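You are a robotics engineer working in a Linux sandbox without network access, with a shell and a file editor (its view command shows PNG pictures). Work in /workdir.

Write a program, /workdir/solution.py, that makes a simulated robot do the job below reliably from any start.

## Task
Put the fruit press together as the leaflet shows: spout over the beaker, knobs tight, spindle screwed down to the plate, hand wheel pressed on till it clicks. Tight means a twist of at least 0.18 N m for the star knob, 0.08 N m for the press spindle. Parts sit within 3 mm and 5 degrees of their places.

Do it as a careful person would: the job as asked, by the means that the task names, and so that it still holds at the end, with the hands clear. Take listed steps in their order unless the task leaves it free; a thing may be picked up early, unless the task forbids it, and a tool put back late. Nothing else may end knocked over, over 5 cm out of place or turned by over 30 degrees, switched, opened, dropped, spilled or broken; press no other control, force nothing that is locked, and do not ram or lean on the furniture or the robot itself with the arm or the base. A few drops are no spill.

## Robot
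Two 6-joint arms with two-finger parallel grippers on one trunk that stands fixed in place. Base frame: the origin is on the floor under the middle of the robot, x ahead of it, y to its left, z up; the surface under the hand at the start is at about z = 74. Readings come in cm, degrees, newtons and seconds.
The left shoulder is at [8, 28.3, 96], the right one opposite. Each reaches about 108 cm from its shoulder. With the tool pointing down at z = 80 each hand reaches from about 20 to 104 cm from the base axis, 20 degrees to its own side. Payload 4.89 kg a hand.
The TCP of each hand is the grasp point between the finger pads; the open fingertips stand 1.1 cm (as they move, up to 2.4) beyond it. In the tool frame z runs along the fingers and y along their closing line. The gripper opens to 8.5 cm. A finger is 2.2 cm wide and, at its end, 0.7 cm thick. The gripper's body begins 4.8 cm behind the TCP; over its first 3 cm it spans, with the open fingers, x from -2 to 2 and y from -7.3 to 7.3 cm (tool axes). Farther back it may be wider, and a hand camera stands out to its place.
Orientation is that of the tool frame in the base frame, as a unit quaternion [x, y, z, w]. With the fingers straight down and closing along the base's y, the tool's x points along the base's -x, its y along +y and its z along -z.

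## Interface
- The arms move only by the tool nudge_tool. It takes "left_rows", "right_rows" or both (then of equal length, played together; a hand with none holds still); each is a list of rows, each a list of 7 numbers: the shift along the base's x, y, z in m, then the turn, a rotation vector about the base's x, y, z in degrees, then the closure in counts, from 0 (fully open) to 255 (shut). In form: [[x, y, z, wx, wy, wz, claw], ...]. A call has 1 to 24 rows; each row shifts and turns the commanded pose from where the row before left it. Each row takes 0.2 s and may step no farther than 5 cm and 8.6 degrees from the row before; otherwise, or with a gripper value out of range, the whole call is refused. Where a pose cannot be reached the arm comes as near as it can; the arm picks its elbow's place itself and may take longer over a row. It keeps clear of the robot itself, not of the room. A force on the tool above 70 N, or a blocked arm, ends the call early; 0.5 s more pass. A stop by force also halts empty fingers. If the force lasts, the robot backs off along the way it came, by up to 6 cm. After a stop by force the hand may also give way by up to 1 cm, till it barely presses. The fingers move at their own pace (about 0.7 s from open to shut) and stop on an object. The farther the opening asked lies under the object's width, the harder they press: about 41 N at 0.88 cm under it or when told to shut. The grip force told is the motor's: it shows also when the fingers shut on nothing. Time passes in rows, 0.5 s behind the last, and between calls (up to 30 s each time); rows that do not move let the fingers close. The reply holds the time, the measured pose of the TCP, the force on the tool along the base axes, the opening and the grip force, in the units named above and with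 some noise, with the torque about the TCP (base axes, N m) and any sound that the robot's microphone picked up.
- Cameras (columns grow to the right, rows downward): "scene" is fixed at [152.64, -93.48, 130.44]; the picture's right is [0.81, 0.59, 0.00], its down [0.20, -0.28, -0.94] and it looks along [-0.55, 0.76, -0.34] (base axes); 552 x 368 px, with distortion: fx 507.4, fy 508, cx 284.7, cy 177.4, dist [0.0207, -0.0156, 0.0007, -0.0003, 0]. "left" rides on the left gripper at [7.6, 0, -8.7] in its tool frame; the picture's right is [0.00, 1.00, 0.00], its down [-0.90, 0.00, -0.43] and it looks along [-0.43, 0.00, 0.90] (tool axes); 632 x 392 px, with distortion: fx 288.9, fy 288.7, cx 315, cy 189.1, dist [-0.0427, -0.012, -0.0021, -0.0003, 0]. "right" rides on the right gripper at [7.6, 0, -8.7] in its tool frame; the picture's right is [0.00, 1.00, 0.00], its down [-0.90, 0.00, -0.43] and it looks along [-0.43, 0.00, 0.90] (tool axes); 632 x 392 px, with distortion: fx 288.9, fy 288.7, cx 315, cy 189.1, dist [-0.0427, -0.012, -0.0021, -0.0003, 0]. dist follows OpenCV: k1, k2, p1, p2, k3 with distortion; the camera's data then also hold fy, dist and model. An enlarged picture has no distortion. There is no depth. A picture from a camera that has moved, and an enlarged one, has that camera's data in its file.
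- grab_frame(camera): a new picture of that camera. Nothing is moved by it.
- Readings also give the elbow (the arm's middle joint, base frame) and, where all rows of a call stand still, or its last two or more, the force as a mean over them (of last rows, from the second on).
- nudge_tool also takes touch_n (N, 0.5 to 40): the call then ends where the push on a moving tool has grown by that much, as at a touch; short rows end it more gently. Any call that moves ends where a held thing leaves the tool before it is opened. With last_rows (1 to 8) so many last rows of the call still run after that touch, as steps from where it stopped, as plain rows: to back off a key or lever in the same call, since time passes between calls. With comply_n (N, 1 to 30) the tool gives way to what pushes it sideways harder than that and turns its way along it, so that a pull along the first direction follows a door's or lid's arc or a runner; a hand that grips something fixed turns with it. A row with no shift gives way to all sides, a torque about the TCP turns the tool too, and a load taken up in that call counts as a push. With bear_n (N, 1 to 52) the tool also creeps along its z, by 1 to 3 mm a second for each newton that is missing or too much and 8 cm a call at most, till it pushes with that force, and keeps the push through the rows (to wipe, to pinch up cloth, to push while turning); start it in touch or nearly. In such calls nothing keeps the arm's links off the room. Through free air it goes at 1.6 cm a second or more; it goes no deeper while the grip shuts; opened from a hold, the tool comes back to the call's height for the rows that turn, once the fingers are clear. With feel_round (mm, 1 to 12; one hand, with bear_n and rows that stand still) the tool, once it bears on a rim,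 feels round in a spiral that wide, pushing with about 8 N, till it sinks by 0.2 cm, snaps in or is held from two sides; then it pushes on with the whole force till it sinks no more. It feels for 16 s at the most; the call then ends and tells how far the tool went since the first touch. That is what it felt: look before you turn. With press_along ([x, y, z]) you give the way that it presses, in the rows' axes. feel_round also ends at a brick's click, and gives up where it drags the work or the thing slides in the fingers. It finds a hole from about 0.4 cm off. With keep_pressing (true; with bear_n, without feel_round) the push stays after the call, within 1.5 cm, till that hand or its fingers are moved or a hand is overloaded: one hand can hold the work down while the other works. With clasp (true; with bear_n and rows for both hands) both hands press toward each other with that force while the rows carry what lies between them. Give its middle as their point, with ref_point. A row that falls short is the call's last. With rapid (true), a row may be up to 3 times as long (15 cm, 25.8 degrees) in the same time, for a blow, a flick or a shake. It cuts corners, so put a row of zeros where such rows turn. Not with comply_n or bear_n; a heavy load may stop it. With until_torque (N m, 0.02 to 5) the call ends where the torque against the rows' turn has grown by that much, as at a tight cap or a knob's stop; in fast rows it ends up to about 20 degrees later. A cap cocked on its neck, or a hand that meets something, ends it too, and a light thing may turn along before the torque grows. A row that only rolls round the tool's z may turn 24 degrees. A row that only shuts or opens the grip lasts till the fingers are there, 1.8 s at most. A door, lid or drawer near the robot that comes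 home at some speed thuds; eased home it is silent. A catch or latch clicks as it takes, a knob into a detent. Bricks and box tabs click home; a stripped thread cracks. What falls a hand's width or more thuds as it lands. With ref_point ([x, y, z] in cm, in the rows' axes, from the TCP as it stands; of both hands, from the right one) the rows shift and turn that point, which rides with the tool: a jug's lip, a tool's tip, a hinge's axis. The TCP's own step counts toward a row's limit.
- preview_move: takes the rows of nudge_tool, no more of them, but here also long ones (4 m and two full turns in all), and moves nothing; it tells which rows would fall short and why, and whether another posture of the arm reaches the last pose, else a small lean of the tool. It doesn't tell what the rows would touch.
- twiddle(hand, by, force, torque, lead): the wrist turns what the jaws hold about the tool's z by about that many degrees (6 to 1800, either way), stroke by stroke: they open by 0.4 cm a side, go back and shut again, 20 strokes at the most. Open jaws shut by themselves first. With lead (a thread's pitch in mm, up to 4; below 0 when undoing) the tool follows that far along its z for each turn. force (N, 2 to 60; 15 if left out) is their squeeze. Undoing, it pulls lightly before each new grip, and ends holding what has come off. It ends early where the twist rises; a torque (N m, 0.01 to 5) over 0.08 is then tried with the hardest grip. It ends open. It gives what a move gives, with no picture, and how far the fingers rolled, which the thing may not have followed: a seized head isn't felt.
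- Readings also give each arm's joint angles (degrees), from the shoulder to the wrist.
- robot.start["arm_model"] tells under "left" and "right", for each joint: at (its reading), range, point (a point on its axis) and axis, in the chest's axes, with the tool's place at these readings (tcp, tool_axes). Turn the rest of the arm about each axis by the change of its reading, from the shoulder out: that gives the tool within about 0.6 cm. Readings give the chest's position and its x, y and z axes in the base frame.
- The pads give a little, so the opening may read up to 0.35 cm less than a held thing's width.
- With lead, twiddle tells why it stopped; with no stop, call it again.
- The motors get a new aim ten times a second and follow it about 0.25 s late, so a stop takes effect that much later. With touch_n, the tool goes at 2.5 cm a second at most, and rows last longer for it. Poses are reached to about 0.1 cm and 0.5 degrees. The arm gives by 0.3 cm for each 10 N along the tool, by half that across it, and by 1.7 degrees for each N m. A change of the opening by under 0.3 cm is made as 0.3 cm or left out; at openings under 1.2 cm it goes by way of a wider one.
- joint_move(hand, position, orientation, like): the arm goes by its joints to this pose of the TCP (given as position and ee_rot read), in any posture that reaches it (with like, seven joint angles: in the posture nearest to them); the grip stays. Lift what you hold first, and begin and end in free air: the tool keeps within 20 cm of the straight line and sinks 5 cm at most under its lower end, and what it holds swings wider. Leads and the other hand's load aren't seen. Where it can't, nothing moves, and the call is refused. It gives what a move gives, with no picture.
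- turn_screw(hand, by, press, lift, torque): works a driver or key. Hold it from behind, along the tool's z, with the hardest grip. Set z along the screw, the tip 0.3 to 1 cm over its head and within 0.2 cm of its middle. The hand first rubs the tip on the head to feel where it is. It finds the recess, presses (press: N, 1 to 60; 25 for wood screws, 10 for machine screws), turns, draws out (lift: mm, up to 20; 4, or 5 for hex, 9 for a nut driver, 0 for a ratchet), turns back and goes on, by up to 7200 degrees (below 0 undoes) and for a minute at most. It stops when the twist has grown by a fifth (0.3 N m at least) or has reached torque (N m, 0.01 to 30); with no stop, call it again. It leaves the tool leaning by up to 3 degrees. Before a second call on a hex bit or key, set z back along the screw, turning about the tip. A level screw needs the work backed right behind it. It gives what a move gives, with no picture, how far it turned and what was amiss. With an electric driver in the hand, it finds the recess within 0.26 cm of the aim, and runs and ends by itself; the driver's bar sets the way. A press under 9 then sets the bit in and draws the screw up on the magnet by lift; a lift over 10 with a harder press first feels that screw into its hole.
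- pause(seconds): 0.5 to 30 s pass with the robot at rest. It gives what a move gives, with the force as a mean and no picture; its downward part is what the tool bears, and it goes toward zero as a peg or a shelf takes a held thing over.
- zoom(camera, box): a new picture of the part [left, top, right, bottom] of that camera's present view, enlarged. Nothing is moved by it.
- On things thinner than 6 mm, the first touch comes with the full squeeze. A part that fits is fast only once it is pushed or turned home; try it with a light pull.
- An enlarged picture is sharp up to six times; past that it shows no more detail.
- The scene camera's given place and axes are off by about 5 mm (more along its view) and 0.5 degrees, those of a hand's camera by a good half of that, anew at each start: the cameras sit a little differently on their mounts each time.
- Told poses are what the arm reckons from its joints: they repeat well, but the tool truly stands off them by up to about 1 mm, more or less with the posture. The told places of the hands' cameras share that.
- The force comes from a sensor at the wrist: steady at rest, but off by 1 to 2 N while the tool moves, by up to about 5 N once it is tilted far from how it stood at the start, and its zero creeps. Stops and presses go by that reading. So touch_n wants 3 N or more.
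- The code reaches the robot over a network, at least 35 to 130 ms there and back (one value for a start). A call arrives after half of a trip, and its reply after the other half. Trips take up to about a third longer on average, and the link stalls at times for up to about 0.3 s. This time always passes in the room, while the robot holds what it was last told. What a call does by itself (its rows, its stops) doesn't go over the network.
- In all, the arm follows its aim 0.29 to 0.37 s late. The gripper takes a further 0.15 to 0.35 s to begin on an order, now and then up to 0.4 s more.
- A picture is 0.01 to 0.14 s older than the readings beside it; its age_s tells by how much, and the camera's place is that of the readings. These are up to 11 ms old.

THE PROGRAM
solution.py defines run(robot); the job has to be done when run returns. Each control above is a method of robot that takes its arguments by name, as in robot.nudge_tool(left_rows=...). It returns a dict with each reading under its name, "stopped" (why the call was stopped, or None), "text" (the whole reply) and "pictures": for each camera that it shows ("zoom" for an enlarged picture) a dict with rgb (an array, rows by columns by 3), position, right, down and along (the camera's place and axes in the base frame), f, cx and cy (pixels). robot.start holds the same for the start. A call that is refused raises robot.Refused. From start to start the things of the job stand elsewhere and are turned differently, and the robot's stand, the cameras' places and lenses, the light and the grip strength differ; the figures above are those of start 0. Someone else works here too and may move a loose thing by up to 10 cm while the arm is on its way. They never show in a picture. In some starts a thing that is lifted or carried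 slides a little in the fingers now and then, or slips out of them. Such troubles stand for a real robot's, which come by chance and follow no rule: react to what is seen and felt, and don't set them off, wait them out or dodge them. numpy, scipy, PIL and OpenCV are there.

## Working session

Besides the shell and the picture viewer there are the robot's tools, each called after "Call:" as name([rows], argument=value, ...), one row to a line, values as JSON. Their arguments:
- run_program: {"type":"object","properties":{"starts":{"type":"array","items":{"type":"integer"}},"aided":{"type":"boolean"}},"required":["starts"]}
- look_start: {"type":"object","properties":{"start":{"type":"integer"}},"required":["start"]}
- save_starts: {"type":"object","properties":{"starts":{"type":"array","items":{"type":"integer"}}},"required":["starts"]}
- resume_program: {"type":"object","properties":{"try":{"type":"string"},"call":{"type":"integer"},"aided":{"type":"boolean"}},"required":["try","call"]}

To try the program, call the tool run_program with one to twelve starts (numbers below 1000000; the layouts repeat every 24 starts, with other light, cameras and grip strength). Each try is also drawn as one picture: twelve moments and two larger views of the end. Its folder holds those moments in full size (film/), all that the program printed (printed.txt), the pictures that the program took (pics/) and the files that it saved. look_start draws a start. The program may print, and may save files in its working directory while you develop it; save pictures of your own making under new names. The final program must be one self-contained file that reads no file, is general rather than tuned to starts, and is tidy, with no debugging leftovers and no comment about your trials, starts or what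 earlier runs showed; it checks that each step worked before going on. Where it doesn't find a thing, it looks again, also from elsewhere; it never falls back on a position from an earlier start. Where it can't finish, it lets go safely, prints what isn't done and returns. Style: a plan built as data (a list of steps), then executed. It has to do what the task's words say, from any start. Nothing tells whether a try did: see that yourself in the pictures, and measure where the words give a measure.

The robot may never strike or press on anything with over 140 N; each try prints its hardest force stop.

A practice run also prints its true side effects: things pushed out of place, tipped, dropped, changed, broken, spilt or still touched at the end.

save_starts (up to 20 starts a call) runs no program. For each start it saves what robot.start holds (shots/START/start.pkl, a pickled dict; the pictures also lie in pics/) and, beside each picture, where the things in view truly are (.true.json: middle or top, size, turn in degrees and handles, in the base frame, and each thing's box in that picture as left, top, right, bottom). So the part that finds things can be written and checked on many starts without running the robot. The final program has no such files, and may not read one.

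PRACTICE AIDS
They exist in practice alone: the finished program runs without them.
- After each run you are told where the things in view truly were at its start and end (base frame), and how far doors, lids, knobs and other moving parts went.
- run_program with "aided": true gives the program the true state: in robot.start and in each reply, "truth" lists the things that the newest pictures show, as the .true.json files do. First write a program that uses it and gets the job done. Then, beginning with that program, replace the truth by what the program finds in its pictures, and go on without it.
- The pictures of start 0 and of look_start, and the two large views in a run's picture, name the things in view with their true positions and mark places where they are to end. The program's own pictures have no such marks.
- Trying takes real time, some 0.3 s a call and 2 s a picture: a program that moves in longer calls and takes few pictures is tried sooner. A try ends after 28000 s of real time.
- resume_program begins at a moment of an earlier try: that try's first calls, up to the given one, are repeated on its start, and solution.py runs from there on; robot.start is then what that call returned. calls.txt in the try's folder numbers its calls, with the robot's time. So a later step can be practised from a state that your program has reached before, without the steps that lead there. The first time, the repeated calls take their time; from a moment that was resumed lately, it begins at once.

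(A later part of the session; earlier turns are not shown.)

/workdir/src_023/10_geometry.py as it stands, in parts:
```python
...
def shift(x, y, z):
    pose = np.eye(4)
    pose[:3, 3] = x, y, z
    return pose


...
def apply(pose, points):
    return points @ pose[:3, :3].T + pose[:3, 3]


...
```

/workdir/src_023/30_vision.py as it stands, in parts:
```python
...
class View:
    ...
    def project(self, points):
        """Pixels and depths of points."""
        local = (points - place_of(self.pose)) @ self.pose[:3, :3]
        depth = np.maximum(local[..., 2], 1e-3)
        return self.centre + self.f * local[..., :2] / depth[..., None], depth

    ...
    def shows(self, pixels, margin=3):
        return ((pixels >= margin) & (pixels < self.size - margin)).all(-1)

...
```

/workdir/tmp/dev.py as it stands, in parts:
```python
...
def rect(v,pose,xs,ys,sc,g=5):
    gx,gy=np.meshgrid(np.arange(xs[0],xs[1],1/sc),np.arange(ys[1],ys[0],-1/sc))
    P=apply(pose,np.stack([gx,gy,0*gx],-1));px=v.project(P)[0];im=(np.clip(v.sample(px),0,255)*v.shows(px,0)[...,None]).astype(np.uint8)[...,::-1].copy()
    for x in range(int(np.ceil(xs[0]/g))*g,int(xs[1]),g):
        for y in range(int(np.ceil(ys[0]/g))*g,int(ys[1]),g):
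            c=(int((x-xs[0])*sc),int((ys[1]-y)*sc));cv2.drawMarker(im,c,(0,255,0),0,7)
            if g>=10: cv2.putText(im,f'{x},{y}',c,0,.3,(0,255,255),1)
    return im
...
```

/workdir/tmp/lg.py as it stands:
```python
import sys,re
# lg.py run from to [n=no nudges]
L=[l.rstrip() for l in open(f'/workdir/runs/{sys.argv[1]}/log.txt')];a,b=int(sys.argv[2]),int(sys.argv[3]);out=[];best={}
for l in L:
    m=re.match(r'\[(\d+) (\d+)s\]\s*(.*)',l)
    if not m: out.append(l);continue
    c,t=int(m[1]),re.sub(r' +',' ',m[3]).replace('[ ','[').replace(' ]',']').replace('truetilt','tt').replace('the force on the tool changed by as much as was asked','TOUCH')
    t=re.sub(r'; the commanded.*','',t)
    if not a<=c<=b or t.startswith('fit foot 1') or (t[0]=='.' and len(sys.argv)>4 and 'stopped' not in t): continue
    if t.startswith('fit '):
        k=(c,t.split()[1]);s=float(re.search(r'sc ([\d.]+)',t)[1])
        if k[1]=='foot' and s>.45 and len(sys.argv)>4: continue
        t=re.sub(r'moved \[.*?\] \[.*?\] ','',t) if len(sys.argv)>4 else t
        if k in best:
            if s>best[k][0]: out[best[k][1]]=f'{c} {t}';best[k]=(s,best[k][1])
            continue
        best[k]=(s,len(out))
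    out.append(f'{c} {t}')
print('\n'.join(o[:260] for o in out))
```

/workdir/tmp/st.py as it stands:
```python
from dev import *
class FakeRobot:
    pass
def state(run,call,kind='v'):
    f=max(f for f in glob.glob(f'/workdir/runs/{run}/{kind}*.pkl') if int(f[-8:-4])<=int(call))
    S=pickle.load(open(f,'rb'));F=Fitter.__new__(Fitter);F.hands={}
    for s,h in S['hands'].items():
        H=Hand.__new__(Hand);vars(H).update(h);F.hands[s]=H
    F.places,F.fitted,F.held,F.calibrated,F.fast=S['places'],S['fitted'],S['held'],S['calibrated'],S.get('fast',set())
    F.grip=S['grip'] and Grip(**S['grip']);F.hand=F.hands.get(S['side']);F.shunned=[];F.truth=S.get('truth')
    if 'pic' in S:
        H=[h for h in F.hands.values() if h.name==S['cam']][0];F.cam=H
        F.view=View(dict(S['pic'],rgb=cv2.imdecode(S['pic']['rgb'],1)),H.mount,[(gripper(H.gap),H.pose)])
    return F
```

Call:
run_program(starts=[8,10,13,14,16,18,19,23], aided=true)

```text
start 8: the program ran to its end; ended at 965 s after 611 calls; force stops 0; side effects: none; picture: runs/025_start8/film.png
truly, at the start (base frame, cm): fruit press foot middle [78.4, 0.2, 82.2], turned 95.0 degrees; juice beaker middle [102.2, 26.6, 75.7], turned -165.0 degrees; juice pan middle [71.6, -20.5, 76.1], turned 90.0 degrees; press basket middle [92.5, -25.9, 78.3], turned 143.0 degrees; pressing plate middle [72.2, 21.5, 76.4], turned 87.0 degrees; cross beam middle [64.2, 27.4, 76.3], turned 87.0 degrees; star knob middle [87.1, 17.6, 75.8], turned -63.0 degrees; star knob middle [84.0, 31.5, 75.8], turned -44.0 degrees; press spindle middle [81.2, 20.3, 76.0], turned -19.0 degrees; hand wheel middle [73.1, 36.0, 76.2], turned 160.0 degrees; fruit press leaflet middle [49.1, -9.5, 87.3], turned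 91.0 degrees; press beam board middle [77.0, 26.7, 75.6], turned 87.0 degrees; press basket board middle [78.0, -20.5, 74.4], turned 90.0 degrees; kitchen scale tare button middle [64.4, 69.5, 91.9], slid to -0.0 (shut 0.0, open 0.2)
truly, at the end (base frame, cm): fruit press foot middle [78.4, 0.2, 82.2], turned 95.0 degrees; juice beaker middle [85.0, 0.8, 76.9], turned -156.0 degrees; juice pan middle [76.8, 0.1, 79.6], turned 95.0 degrees; press basket middle [75.3, -0.1, 82.9], turned -168.0 degrees; pressing plate middle [75.2, -0.2, 85.6], turned 95.0 degrees; cross beam middle [75.2, -0.1, 88.7], turned -85.0 degrees; star knob middle [75.9, -8.6, 90.4], turned -79.0 degrees; star knob middle [74.4, 8.4, 90.4], turned -70.0 degrees; press spindle middle [75.2, -0.1, 91.3], turned -159.0 degrees; hand wheel middle [75.2, -0.1, 95.7], turned 153.0 degrees; press beam board middle [77.0, 26.7, 75.6], turned 87.0 degrees; press basket board middle [78.0, -20.5, 74.4], turned 90.0 degrees; kitchen scale tare button middle [64.4, 69.5, 91.9], slid to -0.0 (shut 0.0, open 0.2)
truly, parts that move: kitchen scale tare button slides from 0 (shut) to 2 (open) mm: -0 at the start, -0 to -0 on the way, -0 at the end
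The fruit press is put together.

start 10: the program ran to its end; ended at 1290 s after 703 calls; force stops 0; side effects: none; picture: runs/025_start10/film.png
truly, at the start (base frame, cm): fruit press foot middle [88.3, -4.8, 82.2], turned 87.0 degrees; juice beaker middle [102.2, 30.8, 76.5], turned 50.0 degrees; juice pan middle [80.8, -32.8, 76.2], turned 142.0 degrees; press basket middle [101.7, -28.9, 78.3], turned -167.0 degrees; pressing plate middle [83.5, 15.5, 76.4], turned 90.0 degrees; cross beam middle [75.2, 21.0, 76.3], turned 90.0 degrees; star knob middle [92.5, 13.8, 75.8], turned 90.0 degrees; star knob middle [110.0, 24.4, 75.0], turned 11.0 degrees; press spindle middle [92.0, 21.0, 78.9], turned 90.0 degrees; hand wheel middle [89.0, 31.9, 76.2], turned -147.0 degrees; fruit press leaflet middle [58.4, 1.4, 87.3], turned 85.0 degrees; press basket board middle [88.0, -25.5, 74.4], turned 90.0 degrees; tub of oat flakes middle [54.0, 68.0, 96.0], turned -90.0 degrees; kitchen scale tare button middle [74.4, 64.5, 91.9], slid to -0.0 (shut 0.0, open 0.2)
truly, at the end (base frame, cm): fruit press foot middle [88.3, -4.8, 82.2], turned 87.0 degrees; juice beaker middle [95.0, -5.1, 76.9], turned -39.0 degrees; juice pan middle [86.7, -4.7, 79.6], turned 86.0 degrees; press basket middle [85.0, -4.5, 82.9], turned 162.0 degrees; pressing plate middle [85.0, -4.5, 85.6], turned 120.0 degrees; cross beam middle [85.0, -4.6, 88.7], turned 87.0 degrees; star knob middle [85.5, 3.9, 90.4], turned 118.0 degrees; star knob middle [84.6, -13.1, 90.4], turned -36.0 degrees; press spindle middle [85.0, -4.6, 91.3], turned 100.0 degrees; hand wheel middle [85.0, -4.6, 95.7], turned -172.0 degrees; press beam board middle [88.0, 21.0,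 75.6], turned 90.0 degrees; press basket board middle [88.0, -25.5, 74.4], turned 90.0 degrees; kitchen scale tare button middle [74.4, 64.5, 91.9], slid to -0.0 (shut 0.0, open 0.2)
truly, parts that move: kitchen scale tare button slides from 0 (shut) to 2 (open) mm: -0 at the start, -0 to -0 on the way, -0 at the end
The fruit press is put together.

start 13: the program ran to its end; ended at 1047 s after 621 calls; force stops 0; side effects: none; picture: runs/025_start13/film.png
truly, at the start (base frame, cm): fruit press foot middle [73.5, 0.5, 82.2], turned 92.0 degrees; juice beaker middle [100.4, 28.2, 75.7], turned 70.0 degrees; juice pan middle [66.8, -19.7, 76.1], turned -91.0 degrees; press basket middle [81.9, -20.9, 78.3], turned 89.0 degrees; pressing plate middle [68.5, 20.5, 76.4], turned 90.0 degrees; cross beam middle [60.2, 26.0, 76.3], turned 90.0 degrees; star knob middle [77.5, 18.8, 75.8], turned 90.0 degrees; star knob middle [84.0, 36.4, 75.8], turned 136.0 degrees; press spindle middle [83.1, 19.5, 76.0], turned 45.0 degrees; hand wheel middle [69.3, 36.8, 76.2], turned -159.0 degrees; press basket board middle [72.5, -20.7, 74.4], turned 89.0 degrees; press beam board middle [73.0, 26.0, 75.6], turned 90.0 degrees; fruit press leaflet middle [44.4, -3.6, 87.3], turned 93.0 degrees; kitchen scale tare button middle [59.4, 69.5, 91.9], slid to -0.0 (shut 0.0, open 0.2); kitchen scale middle [68.0, 75.0, 90.9], turned -90.0 degrees
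truly, at the end (base frame, cm): fruit press foot middle [73.6, 0.5, 82.2], turned 92.0 degrees; juice beaker middle [80.3, 0.9, 76.9], turned 80.0 degrees; juice pan middle [71.8, 0.4, 79.6], turned 92.0 degrees; press basket middle [70.2, 0.4, 82.9], turned 129.0 degrees; pressing plate middle [70.2, 0.4, 85.6], turned 99.0 degrees; cross beam middle [70.3, 0.5, 88.7], turned 93.0 degrees; star knob middle [70.6, -8.1, 90.4], turned 59.0 degrees; star knob middle [69.9, 8.9, 90.4], turned 138.0 degrees; press spindle middle [70.3, 0.5, 91.3], turned 112.0 degrees; hand wheel middle [70.3, 0.5, 95.7], turned -168.0 degrees; press beam board middle [73.0, 26.0, 75.6], turned 90.0 degrees; press basket board middle [72.6, -20.7, 74.4], turned 89.0 degrees; kitchen scale tare button middle [59.4, 69.5, 91.9], slid to -0.0 (shut 0.0, open 0.2)
truly, parts that move: kitchen scale tare button slides from 0 (shut) to 2 (open) mm: -0 at the start, -0 to -0 on the way, -0 at the end
fit the first knob: the fingers missed the first knob
The fruit press is put together.

start 14: the program ran to its end; ended at 1150 s after 730 calls; force stops 0; side effects: none; picture: runs/025_start14/film.png
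truly, at the start (base frame, cm): fruit press foot middle [71.0, 0.4, 82.2], turned -1.0 degrees; juice beaker middle [89.4, 23.8, 76.3], turned -137.0 degrees; juice pan middle [65.7, -20.0, 76.1], turned -89.0 degrees; press basket middle [84.2, -20.0, 78.3], turned -140.0 degrees; pressing plate middle [69.2, 23.6, 76.4], turned 9.0 degrees; cross beam middle [54.3, 27.2, 74.7], turned 92.0 degrees; star knob middle [77.5, 18.8, 75.8], turned 90.0 degrees; star knob middle [83.7, 33.0, 75.8], turned 73.0 degrees; press spindle middle [82.4, 16.5, 76.0], turned -176.0 degrees; hand wheel middle [68.5, 38.0, 76.0], turned 30.0 degrees; fruit press leaflet middle [43.0, 4.6, 87.3], turned 90.0 degrees; press beam board middle [73.0, 26.0, 75.6], turned 90.0 degrees; press basket board middle [72.6, -19.5, 74.4], turned 92.0 degrees
truly, at the end (base frame, cm): fruit press foot middle [71.0, 0.4, 82.2], turned -1.0 degrees; juice beaker middle [70.9, -6.3, 76.9], turned -121.0 degrees; juice pan middle [71.2, 2.0, 79.6], turned 0.0 degrees; press basket middle [71.0, 3.7, 82.9], turned -72.0 degrees; pressing plate middle [71.0, 3.7, 85.6], turned 12.0 degrees; cross beam middle [71.0, 3.7, 88.7], turned 179.0 degrees; star knob middle [62.6, 3.9, 90.4], turned 58.0 degrees; star knob middle [79.6, 3.5, 90.4], turned 45.0 degrees; press spindle middle [72.8, 3.6, 90.6], turned -80.0 degrees; hand wheel middle [68.5, 38.0, 76.0], turned 30.0 degrees; press basket board middle [72.6, -19.5, 74.4], turned 91.0 degrees; press beam board middle [73.0, 26.0, 75.6], turned 90.0 degrees; kitchen scale middle [68.0, 75.0, 90.9], turned -90.0 degrees
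fit the beaker: the beaker is not where it was seen
fit the spindle: the spindle is not seen to sit right
fit the spindle: the spindle is not seen to sit right
fit the spindle: the spindle is not seen to sit right
fit the spindle: the spindle is not seen to sit right
fit the spindle: the spindle is not seen to sit right
fit the spindle: the spindle is not seen to sit right
Not done: fit the spindle; screw the spindle tight; fit the wheel; press the wheel on till it clicks

start 16: the program ran to its end; ended at 1018 s after 610 calls; force stops 0; side effects: none; picture: runs/025_start16/film.png
truly, at the start (base frame, cm): fruit press foot middle [76.4, 1.4, 82.2], turned 87.0 degrees; juice beaker middle [103.9, 27.2, 75.7], turned 92.0 degrees; juice pan middle [76.0, -18.6, 76.1], turned 88.0 degrees; press basket middle [93.8, -24.3, 78.3], turned -129.0 degrees; pressing plate middle [78.5, 20.5, 76.4], turned 90.0 degrees; cross beam middle [70.2, 26.0, 76.3], turned 90.0 degrees; star knob middle [87.5, 18.8, 75.8], turned 90.0 degrees; star knob middle [97.1, 36.5, 75.8], turned -52.0 degrees; press spindle middle [93.0, 18.5, 76.0], turned 88.0 degrees; hand wheel middle [78.5, 31.8, 76.2], turned 90.0 degrees; kitchen scale tare button middle [69.4, 69.5, 91.9], slid to -0.0 (shut 0.0, open 0.2); press basket board middle [82.3, -21.0, 74.4], turned 87.0 degrees; fruit press leaflet middle [53.3, 2.5, 87.3], turned 92.0 degrees; tub of oat flakes middle [49.0, 73.0, 96.0], turned -90.0 degrees; press beam board middle [83.0, 26.0, 75.6], turned 90.0 degrees; kitchen scale middle [78.0, 75.0, 90.9], turned -90.0 degrees
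truly, at the end (base frame, cm): fruit press foot middle [76.4, 1.4, 82.2], turned 87.0 degrees; juice beaker middle [83.0, 1.0, 76.9], turned 13.0 degrees; juice pan middle [74.7, 1.4, 79.6], turned 88.0 degrees; press basket middle [73.1, 1.6, 82.9], turned -82.0 degrees; pressing plate middle [73.2, 1.6, 85.6], turned 98.0 degrees; cross beam middle [73.2, 1.4, 88.7], turned 87.0 degrees; star knob middle [73.5, 10.0, 90.4], turned 79.0 degrees; star knob middle [72.7, -7.0, 90.4], turned -77.0 degrees; press spindle middle [73.2, 1.4, 91.3], turned 66.0 degrees; hand wheel middle [73.2, 1.4, 95.7], turned 86.0 degrees; kitchen scale tare button middle [69.4, 69.5, 91.9], slid to -0.0 (shut 0.0, open 0.2); press basket board middle [82.3, -21.0, 74.4], turned 87.0 degrees; press beam board middle [83.0, 26.0, 75.6], turned 90.0 degrees
truly, parts that move: kitchen scale tare button slides from 0 (shut) to 2 (open) mm: -0 at the start, -0 to -0 on the way, -0 at the end
The fruit press is put together.

start 18: the program ran to its end; ended at 968 s after 612 calls; force stops 0; side effects: none; picture: runs/025_start18/film.png
truly, at the start (base frame, cm): fruit press foot middle [82.9, -3.4, 82.2], turned 88.0 degrees; juice beaker middle [105.7, 21.4, 75.7], turned 108.0 degrees; juice pan middle [76.1, -31.4, 76.1], turned 138.0 degrees; press basket middle [95.7, -29.7, 78.3], turned 161.0 degrees; pressing plate middle [77.6, 15.6, 76.4], turned 95.0 degrees; cross beam middle [68.9, 20.4, 76.3], turned 95.0 degrees; star knob middle [89.8, 16.3, 75.8], turned 107.0 degrees; star knob middle [101.1, 31.3, 75.0], turned 53.0 degrees; press spindle middle [85.6, 21.8, 78.9], turned 95.0 degrees; hand wheel middle [76.7, 26.8, 76.2], turned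 95.0 degrees; fruit press leaflet middle [54.1, -7.2, 87.3], turned 90.0 degrees; press basket board middle [83.0, -25.5, 74.4], turned 90.0 degrees
truly, at the end (base frame, cm): fruit press foot middle [82.8, -3.4, 82.2], turned 88.0 degrees; juice beaker middle [89.5, -3.5, 76.9], turned 123.0 degrees; juice pan middle [81.1, -3.6, 79.6], turned 87.0 degrees; press basket middle [79.6, -3.4, 82.9], turned -150.0 degrees; pressing plate middle [79.6, -3.6, 85.6], turned 104.0 degrees; cross beam middle [79.5, -3.4, 88.7], turned 88.0 degrees; star knob middle [79.8, 5.1, 90.4], turned 127.0 degrees; star knob middle [79.3, -11.8, 90.4], turned 6.0 degrees; press spindle middle [79.5, -3.4, 91.3], turned 99.0 degrees; hand wheel middle [79.5, -3.4, 95.7], turned 37.0 degrees; press beam board middle [81.7, 21.4, 75.6], turned 95.0 degrees; press basket board middle [83.0, -25.5, 74.4], turned 90.0 degrees; kitchen scale tare button middle [69.4, 64.5, 91.9], slid to -0.0 (shut 0.0, open 0.2)
truly, parts that move: kitchen scale tare button slides from 0 (shut) to 2 (open) mm: -0 at the start, -0 to -0 on the way, -0 at the end
The fruit press is put together.

start 19: the program ran to its end; ended at 1041 s after 629 calls; force stops 0; side effects: none; picture: runs/025_start19/film.png
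truly, at the start (base frame, cm): fruit press foot middle [67.0, 4.0, 82.2], turned -90.0 degrees; juice beaker middle [50.9, -28.2, 76.2], turned 150.0 degrees; juice pan middle [72.9, 27.7, 76.1], turned 154.0 degrees; press basket middle [53.6, 25.0, 78.3], turned -44.0 degrees; pressing plate middle [72.2, -16.4, 76.4], turned -90.0 degrees; cross beam middle [81.2, -28.5, 76.1], turned -88.0 degrees; star knob middle [61.3, -14.8, 75.8], turned -179.0 degrees; star knob middle [63.5, -31.2, 75.8], turned 146.0 degrees; press spindle middle [60.3, -21.9, 76.0], turned 45.0 degrees; hand wheel middle [72.2, -27.7, 76.2], turned -90.0 degrees; press beam board middle [67.7, -21.8, 75.6], turned -90.0 degrees; press basket board middle [67.0, 25.5, 74.4], turned -90.0 degrees; kitchen scale tare button middle [80.6, -64.5, 91.9], slid to -0.0 (shut 0.0, open 0.2)
truly, at the end (base frame, cm): fruit press foot middle [67.0, 4.0, 82.2], turned -90.0 degrees; juice beaker middle [60.3, 3.9, 76.9], turned 152.0 degrees; juice pan middle [68.7, 4.0, 79.6], turned -91.0 degrees; press basket middle [70.2, 4.0, 82.9], turned 79.0 degrees; pressing plate middle [70.3, 4.0, 85.6], turned -99.0 degrees; cross beam middle [70.3, 4.0, 88.7], turned 90.0 degrees; star knob middle [70.3, -4.5, 90.4], turned 144.0 degrees; star knob middle [70.3, 12.5, 90.4], turned 124.0 degrees; press spindle middle [70.3, 4.0, 91.3], turned -168.0 degrees; hand wheel middle [70.3, 4.0, 95.7], turned -93.0 degrees; press beam board middle [67.7, -21.8, 75.6], turned -90.0 degrees; press basket board middle [67.0, 25.5, 74.4], turned -90.0 degrees
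truly, parts that move: kitchen scale tare button slides from 0 (shut) to 2 (open) mm: -0 at the start, -0 to -0 on the way, -0 at the end
The fruit press is put together.

start 23: the program ran to its end; ended at 992 s after 640 calls; force stops 0; side effects: none; picture: runs/025_start23/film.png
truly, at the start (base frame, cm): fruit press foot middle [73.0, 1.0, 82.2], turned 90.0 degrees; juice beaker middle [85.1, 37.8, 76.3], turned -59.0 degrees; juice pan middle [64.2, -25.3, 76.1], turned 94.0 degrees; press basket middle [86.3, -26.3, 78.3], turned -68.0 degrees; pressing plate middle [68.4, 18.4, 76.4], turned 92.0 degrees; cross beam middle [58.1, 33.2, 76.0], turned 79.0 degrees; star knob middle [83.7, 19.8, 75.8], turned 50.0 degrees; star knob middle [91.8, 26.3, 75.0], turned 27.0 degrees; press spindle middle [77.0, 26.0, 78.9], turned 90.0 degrees; hand wheel middle [68.5, 31.8, 76.2], turned 90.0 degrees; press basket board middle [72.6, -19.0, 74.4], turned 89.0 degrees; press beam board middle [73.0, 26.0, 75.6], turned 90.0 degrees; kitchen scale tare button middle [59.4, 69.5, 91.9], slid to -0.0 (shut 0.0, open 0.2); fruit press leaflet middle [44.0, 1.0, 87.3], turned 90.0 degrees; kitchen scale middle [68.0, 75.0, 90.9], turned -90.0 degrees; tub of oat flakes middle [39.0, 73.0, 96.0], turned -90.0 degrees
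truly, at the end (base frame, cm): fruit press foot middle [73.0, 1.0, 82.2], turned 90.0 degrees; juice beaker middle [79.6, 1.0, 76.9], turned -124.0 degrees; juice pan middle [71.2, 1.0, 79.6], turned 90.0 degrees; press basket middle [69.7, 1.0, 82.9], turned -19.0 degrees; pressing plate middle [69.8, 0.9, 85.6], turned 100.0 degrees; cross beam middle [69.7, 1.1, 88.7], turned -91.0 degrees; star knob middle [69.7, 9.5, 90.4], turned 27.0 degrees; star knob middle [69.7, -7.5, 90.4], turned 4.0 degrees; press spindle middle [69.7, 1.1, 91.3], turned 92.0 degrees; hand wheel middle [69.7, 1.1, 95.7], turned 85.0 degrees; press beam board middle [73.0, 26.0, 75.6], turned 90.0 degrees; kitchen scale tare button middle [59.4, 69.5, 91.9], slid to -0.0 (shut 0.0, open 0.2); press basket board middle [72.5, -19.0, 74.4], turned 89.0 degrees
truly, parts that move: kitchen scale tare button slides from 0 (shut) to 2 (open) mm: -0 at the start, -0 to -0 on the way, -0 at the end; Boskoop tray of the fruit rack slides from 0 (shut) to 240 (open) mm: 0 at the start, 0 to 0 on the way, 0 at the end
fit the beaker: the beaker is not where it was seen
The fruit press is put together.
```

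```bash
cd /workdir/tmp; grep -n "=====" ../runs/025_start14/log.txt | cut -c1-80 | head -14; grep -n "=====" ../runs/025_start8/log.txt | cut -c1-80 | sed -n '6,13p'; grep "settle beam" ../runs/02[345]*/log.txt | cut -c1-150 | grep -v "truetilt 0"
```

```text
1:[3 1s] ===== find the parts real 4 cpu 0
98:[122 218s] ===== fit the beaker real 416 cpu 72
105:[126 224s] ===== fit the beaker real 424 cpu 72
179:[180 309s] ===== fit the pan real 579 cpu 86
227:[206 353s] ===== fit the basket real 671 cpu 91
274:[230 389s] ===== fit the plate real 749 cpu 94
322:[256 428s] ===== fit the beam real 826 cpu 98
369:[280 462s] ===== fit the first knob real 895 cpu 101
419:[306 496s] ===== screw the first knob tight real 980 cpu 106
498:[381 617s] ===== fit the second knob real 1348 cpu 108
548:[407 653s] ===== screw the second knob tight real 1434 cpu 113
646:[501 798s] ===== fit the spindle real 1861 cpu 116
709:[540 859s] ===== fit the spindle real 1975 cpu 128
771:[577 916s] ===== fit the spindle real 2086 cpu 140
290:[224 374s] ===== fit the beam real 728 cpu 87
338:[249 410s] ===== fit the first knob real 812 cpu 90
388:[275 445s] ===== screw the first knob tight real 892 cpu 94
481:[363 577s] ===== fit the second knob real 1265 cpu 97
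540:[395 623s] ===== screw the second knob tight real 1378 cpu 101
620:[471 745s] ===== fit the spindle real 1755 cpu 104
669:[497 783s] ===== screw the spindle tight real 1836 cpu 108
749:[574 908s] ===== fit the wheel real 2134 cpu 110
../runs/025_start14/log.txt:[91 162s]   settle beam sc 0.79 [54.27 27.36 73.98] y92.3 t0.0 ERR [-0.03  0.16 -0.02] truetilt 180 dyaw 0.3
../runs/025_start19/log.txt:[93 178s]   settle beam sc 0.78 [ 81.25 -28.33  75.34] y92.3 t7.8 ERR [ 0.08  0.08 -0.06] truetilt 7 dyaw 0.3
../runs/025_start23/log.txt:[86 155s]   settle beam sc 0.80 [58.12 33.02 75.3 ] y78.9 t9.1 ERR [-0.03 -0.08 -0.01] truetilt 7 dyaw -0.1
```

```bash
cd /workdir/tmp && python lg.py 025_start14 512 540 | cut -c1-150 | grep -v "fit foot"; cat > bf.py <<'E'
from st import *
rows=[]
for run,a,b in (('025_start14',256,310),('025_start8',224,280)):
    ims=[]
    for f in sorted(glob.glob(f'/workdir/runs/{run}/v*.pkl')):
        c=int(f[-8:-4])
        if not a<c<b: continue
        F=state(run,c)
        p=F.places['foot']@F.fitted['beam'] if 'beam' in F.fitted else F.places.get('beam')
        if p is None: continue
        v=F.view;px,d=v.project(apply(p,np.array([0,0,1.35])))
        if v.shows(px,10): ims.append((v.f/d,rect(v,p@shift(0,0,1.35),(-10.5,10.5),(-1.8,1.8),60,g=50)))
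    rows+=[im for _,im in sorted(ims,key=lambda x:-x[0])[:6:2]]
cv2.imwrite('m.png',np.vstack(rows))
E
python bf.py
```

```text
512 . l 1 [70.32 4.83 99.12] g 2.95 45 F [-1. -4.2 2.] M [0.66 0.23 0.54] q 105.9 -21.8
513 . l 1 [70.32 4.83 99.13] g 2.95 45 F [-0.7 -4.8 1.7] M [0.65 0.22 0.55] q 105.9 -21.8
515 fit spindle 2 sc 0.66 moved [-0.1 0.13 0.1] [0.65 1.11 0.01] ERR [0.06 -0.03 0.07] tt 1
515 hold spindle t0.5 ERR [0.07 -0.03 0.07] tt 1 foot ERR [0.03 -0.02 0.] tt 0 dyaw 0.2
516 . l 1 [70.39 4.74 99.09] g 2.95 44 F [-0.7 -4.4 1.9] M [0.62 0.23 0.5] q 105.7 -21.2
517 . l 3 {'touch_n': 6} [70.45 4.77 97.03] g 2.95 45 F [-0.9 -4.5 1.8] M [0.64 0.22 0.57] q 105.6 -21.7
517 lower
518 . l 1 [70.46 4.76 97.] g 2.95 45 F [-0.7 -4.5 1.4] M [0.59 0.2 0.55] q 105.6 -21.7
520 fit spindle 2 sc 0.64 moved [-0.01 -0.09 0.] [-0. 0.28 0.06] ERR [0.04 -0.09 0.08] tt 1
520 hold spindle t0.2 ERR [0.04 -0.09 0.08] tt 1 foot ERR [0.05 -0.01 0.] tt 0 dyaw 0.0
521 . l 4 [70.43 4.88 96.57] g 2.95 45 F [-0.8 -4.6 1.8] M [0.65 0.22 0.54] q 105.7 -21.7
522 . l 11 {'touch_n': 4} [70.46 4.8 94.36] g 2.95 44 F [-1. -4.9 1.5] M [0.64 0.23 0.57] q 105.1 -21.2
522 dab -0.60 [0.04 -0.05 -0.6]
522 let_go
523 . l 1 [70.46 4.8 94.37] g 4.35 0 F [-1. -4.9 3.2] M [0.63 0.21 0.59] q 105.1 -21.2
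524 . l 4 [68.03 9.04 95.6] g 4.35 0 F [-0.8 -5.1 2.7] M [0.58 0.17 0.57] q 112.4 -24.7
524 check
525 . l 1 [68.02 9.02 95.61] g 4.35 0 F [-0.8 -5. 2.5] M [0.56 0.16 0.56] q 112.4 -24.8
527 fit spindle 2 sc 0.34 moved [0.01 0.17 -0.3] [-0.19 -1.02 -1.98] ERR [-0.05 0.18 0.84] tt 0
527 look_round spindle
529 . l 19 [58.04 5.42 105.89] g 8.48 0 F [1.6 -3.2 2.6] M [0.45 0.46 0.34] q 111.0 -91.3
532 . l 13 [60.52 -7.52 103.65] g 8.48 0 F [3.3 0. 1.8] M [-0.07 0.53 0.19] q 66.5 -121.7
533 fit spindle 2 sc 0.33 moved [0.05 0.21 -0.32] [0.19 0.35 0.54] ERR [0.08 0.19 0.83] tt 0
533 inspect spindle
533 look_round spindle
535 . l 3 [61.18 -6.29 96.08] g 8.48 0 F [3.3 0. 2.5] M [-0.12 0.58 0.2] q 73.4 -123.1
538 . l 12 [77.09 7.1 101.43] g 8.48 0 F [-1.9 -0.6 1.] M [0.12 -0.28 0.02] q 20.3 -140.6
539 settle spindle sc 0.61 [68.11 -1.01 90.55] y-7.7 t62.9 ERR [-1.14 -1.62 1.1] tt 0
539 PRINT fit the spindle: the spindle is not seen to sit right
540 ===== fit the spindle real 1975 cpu 128
540 recover
540 fetch spindle
540 pick spindle cost 4.9 side 1 pitch 30 w 2.96 gc 0.0
```

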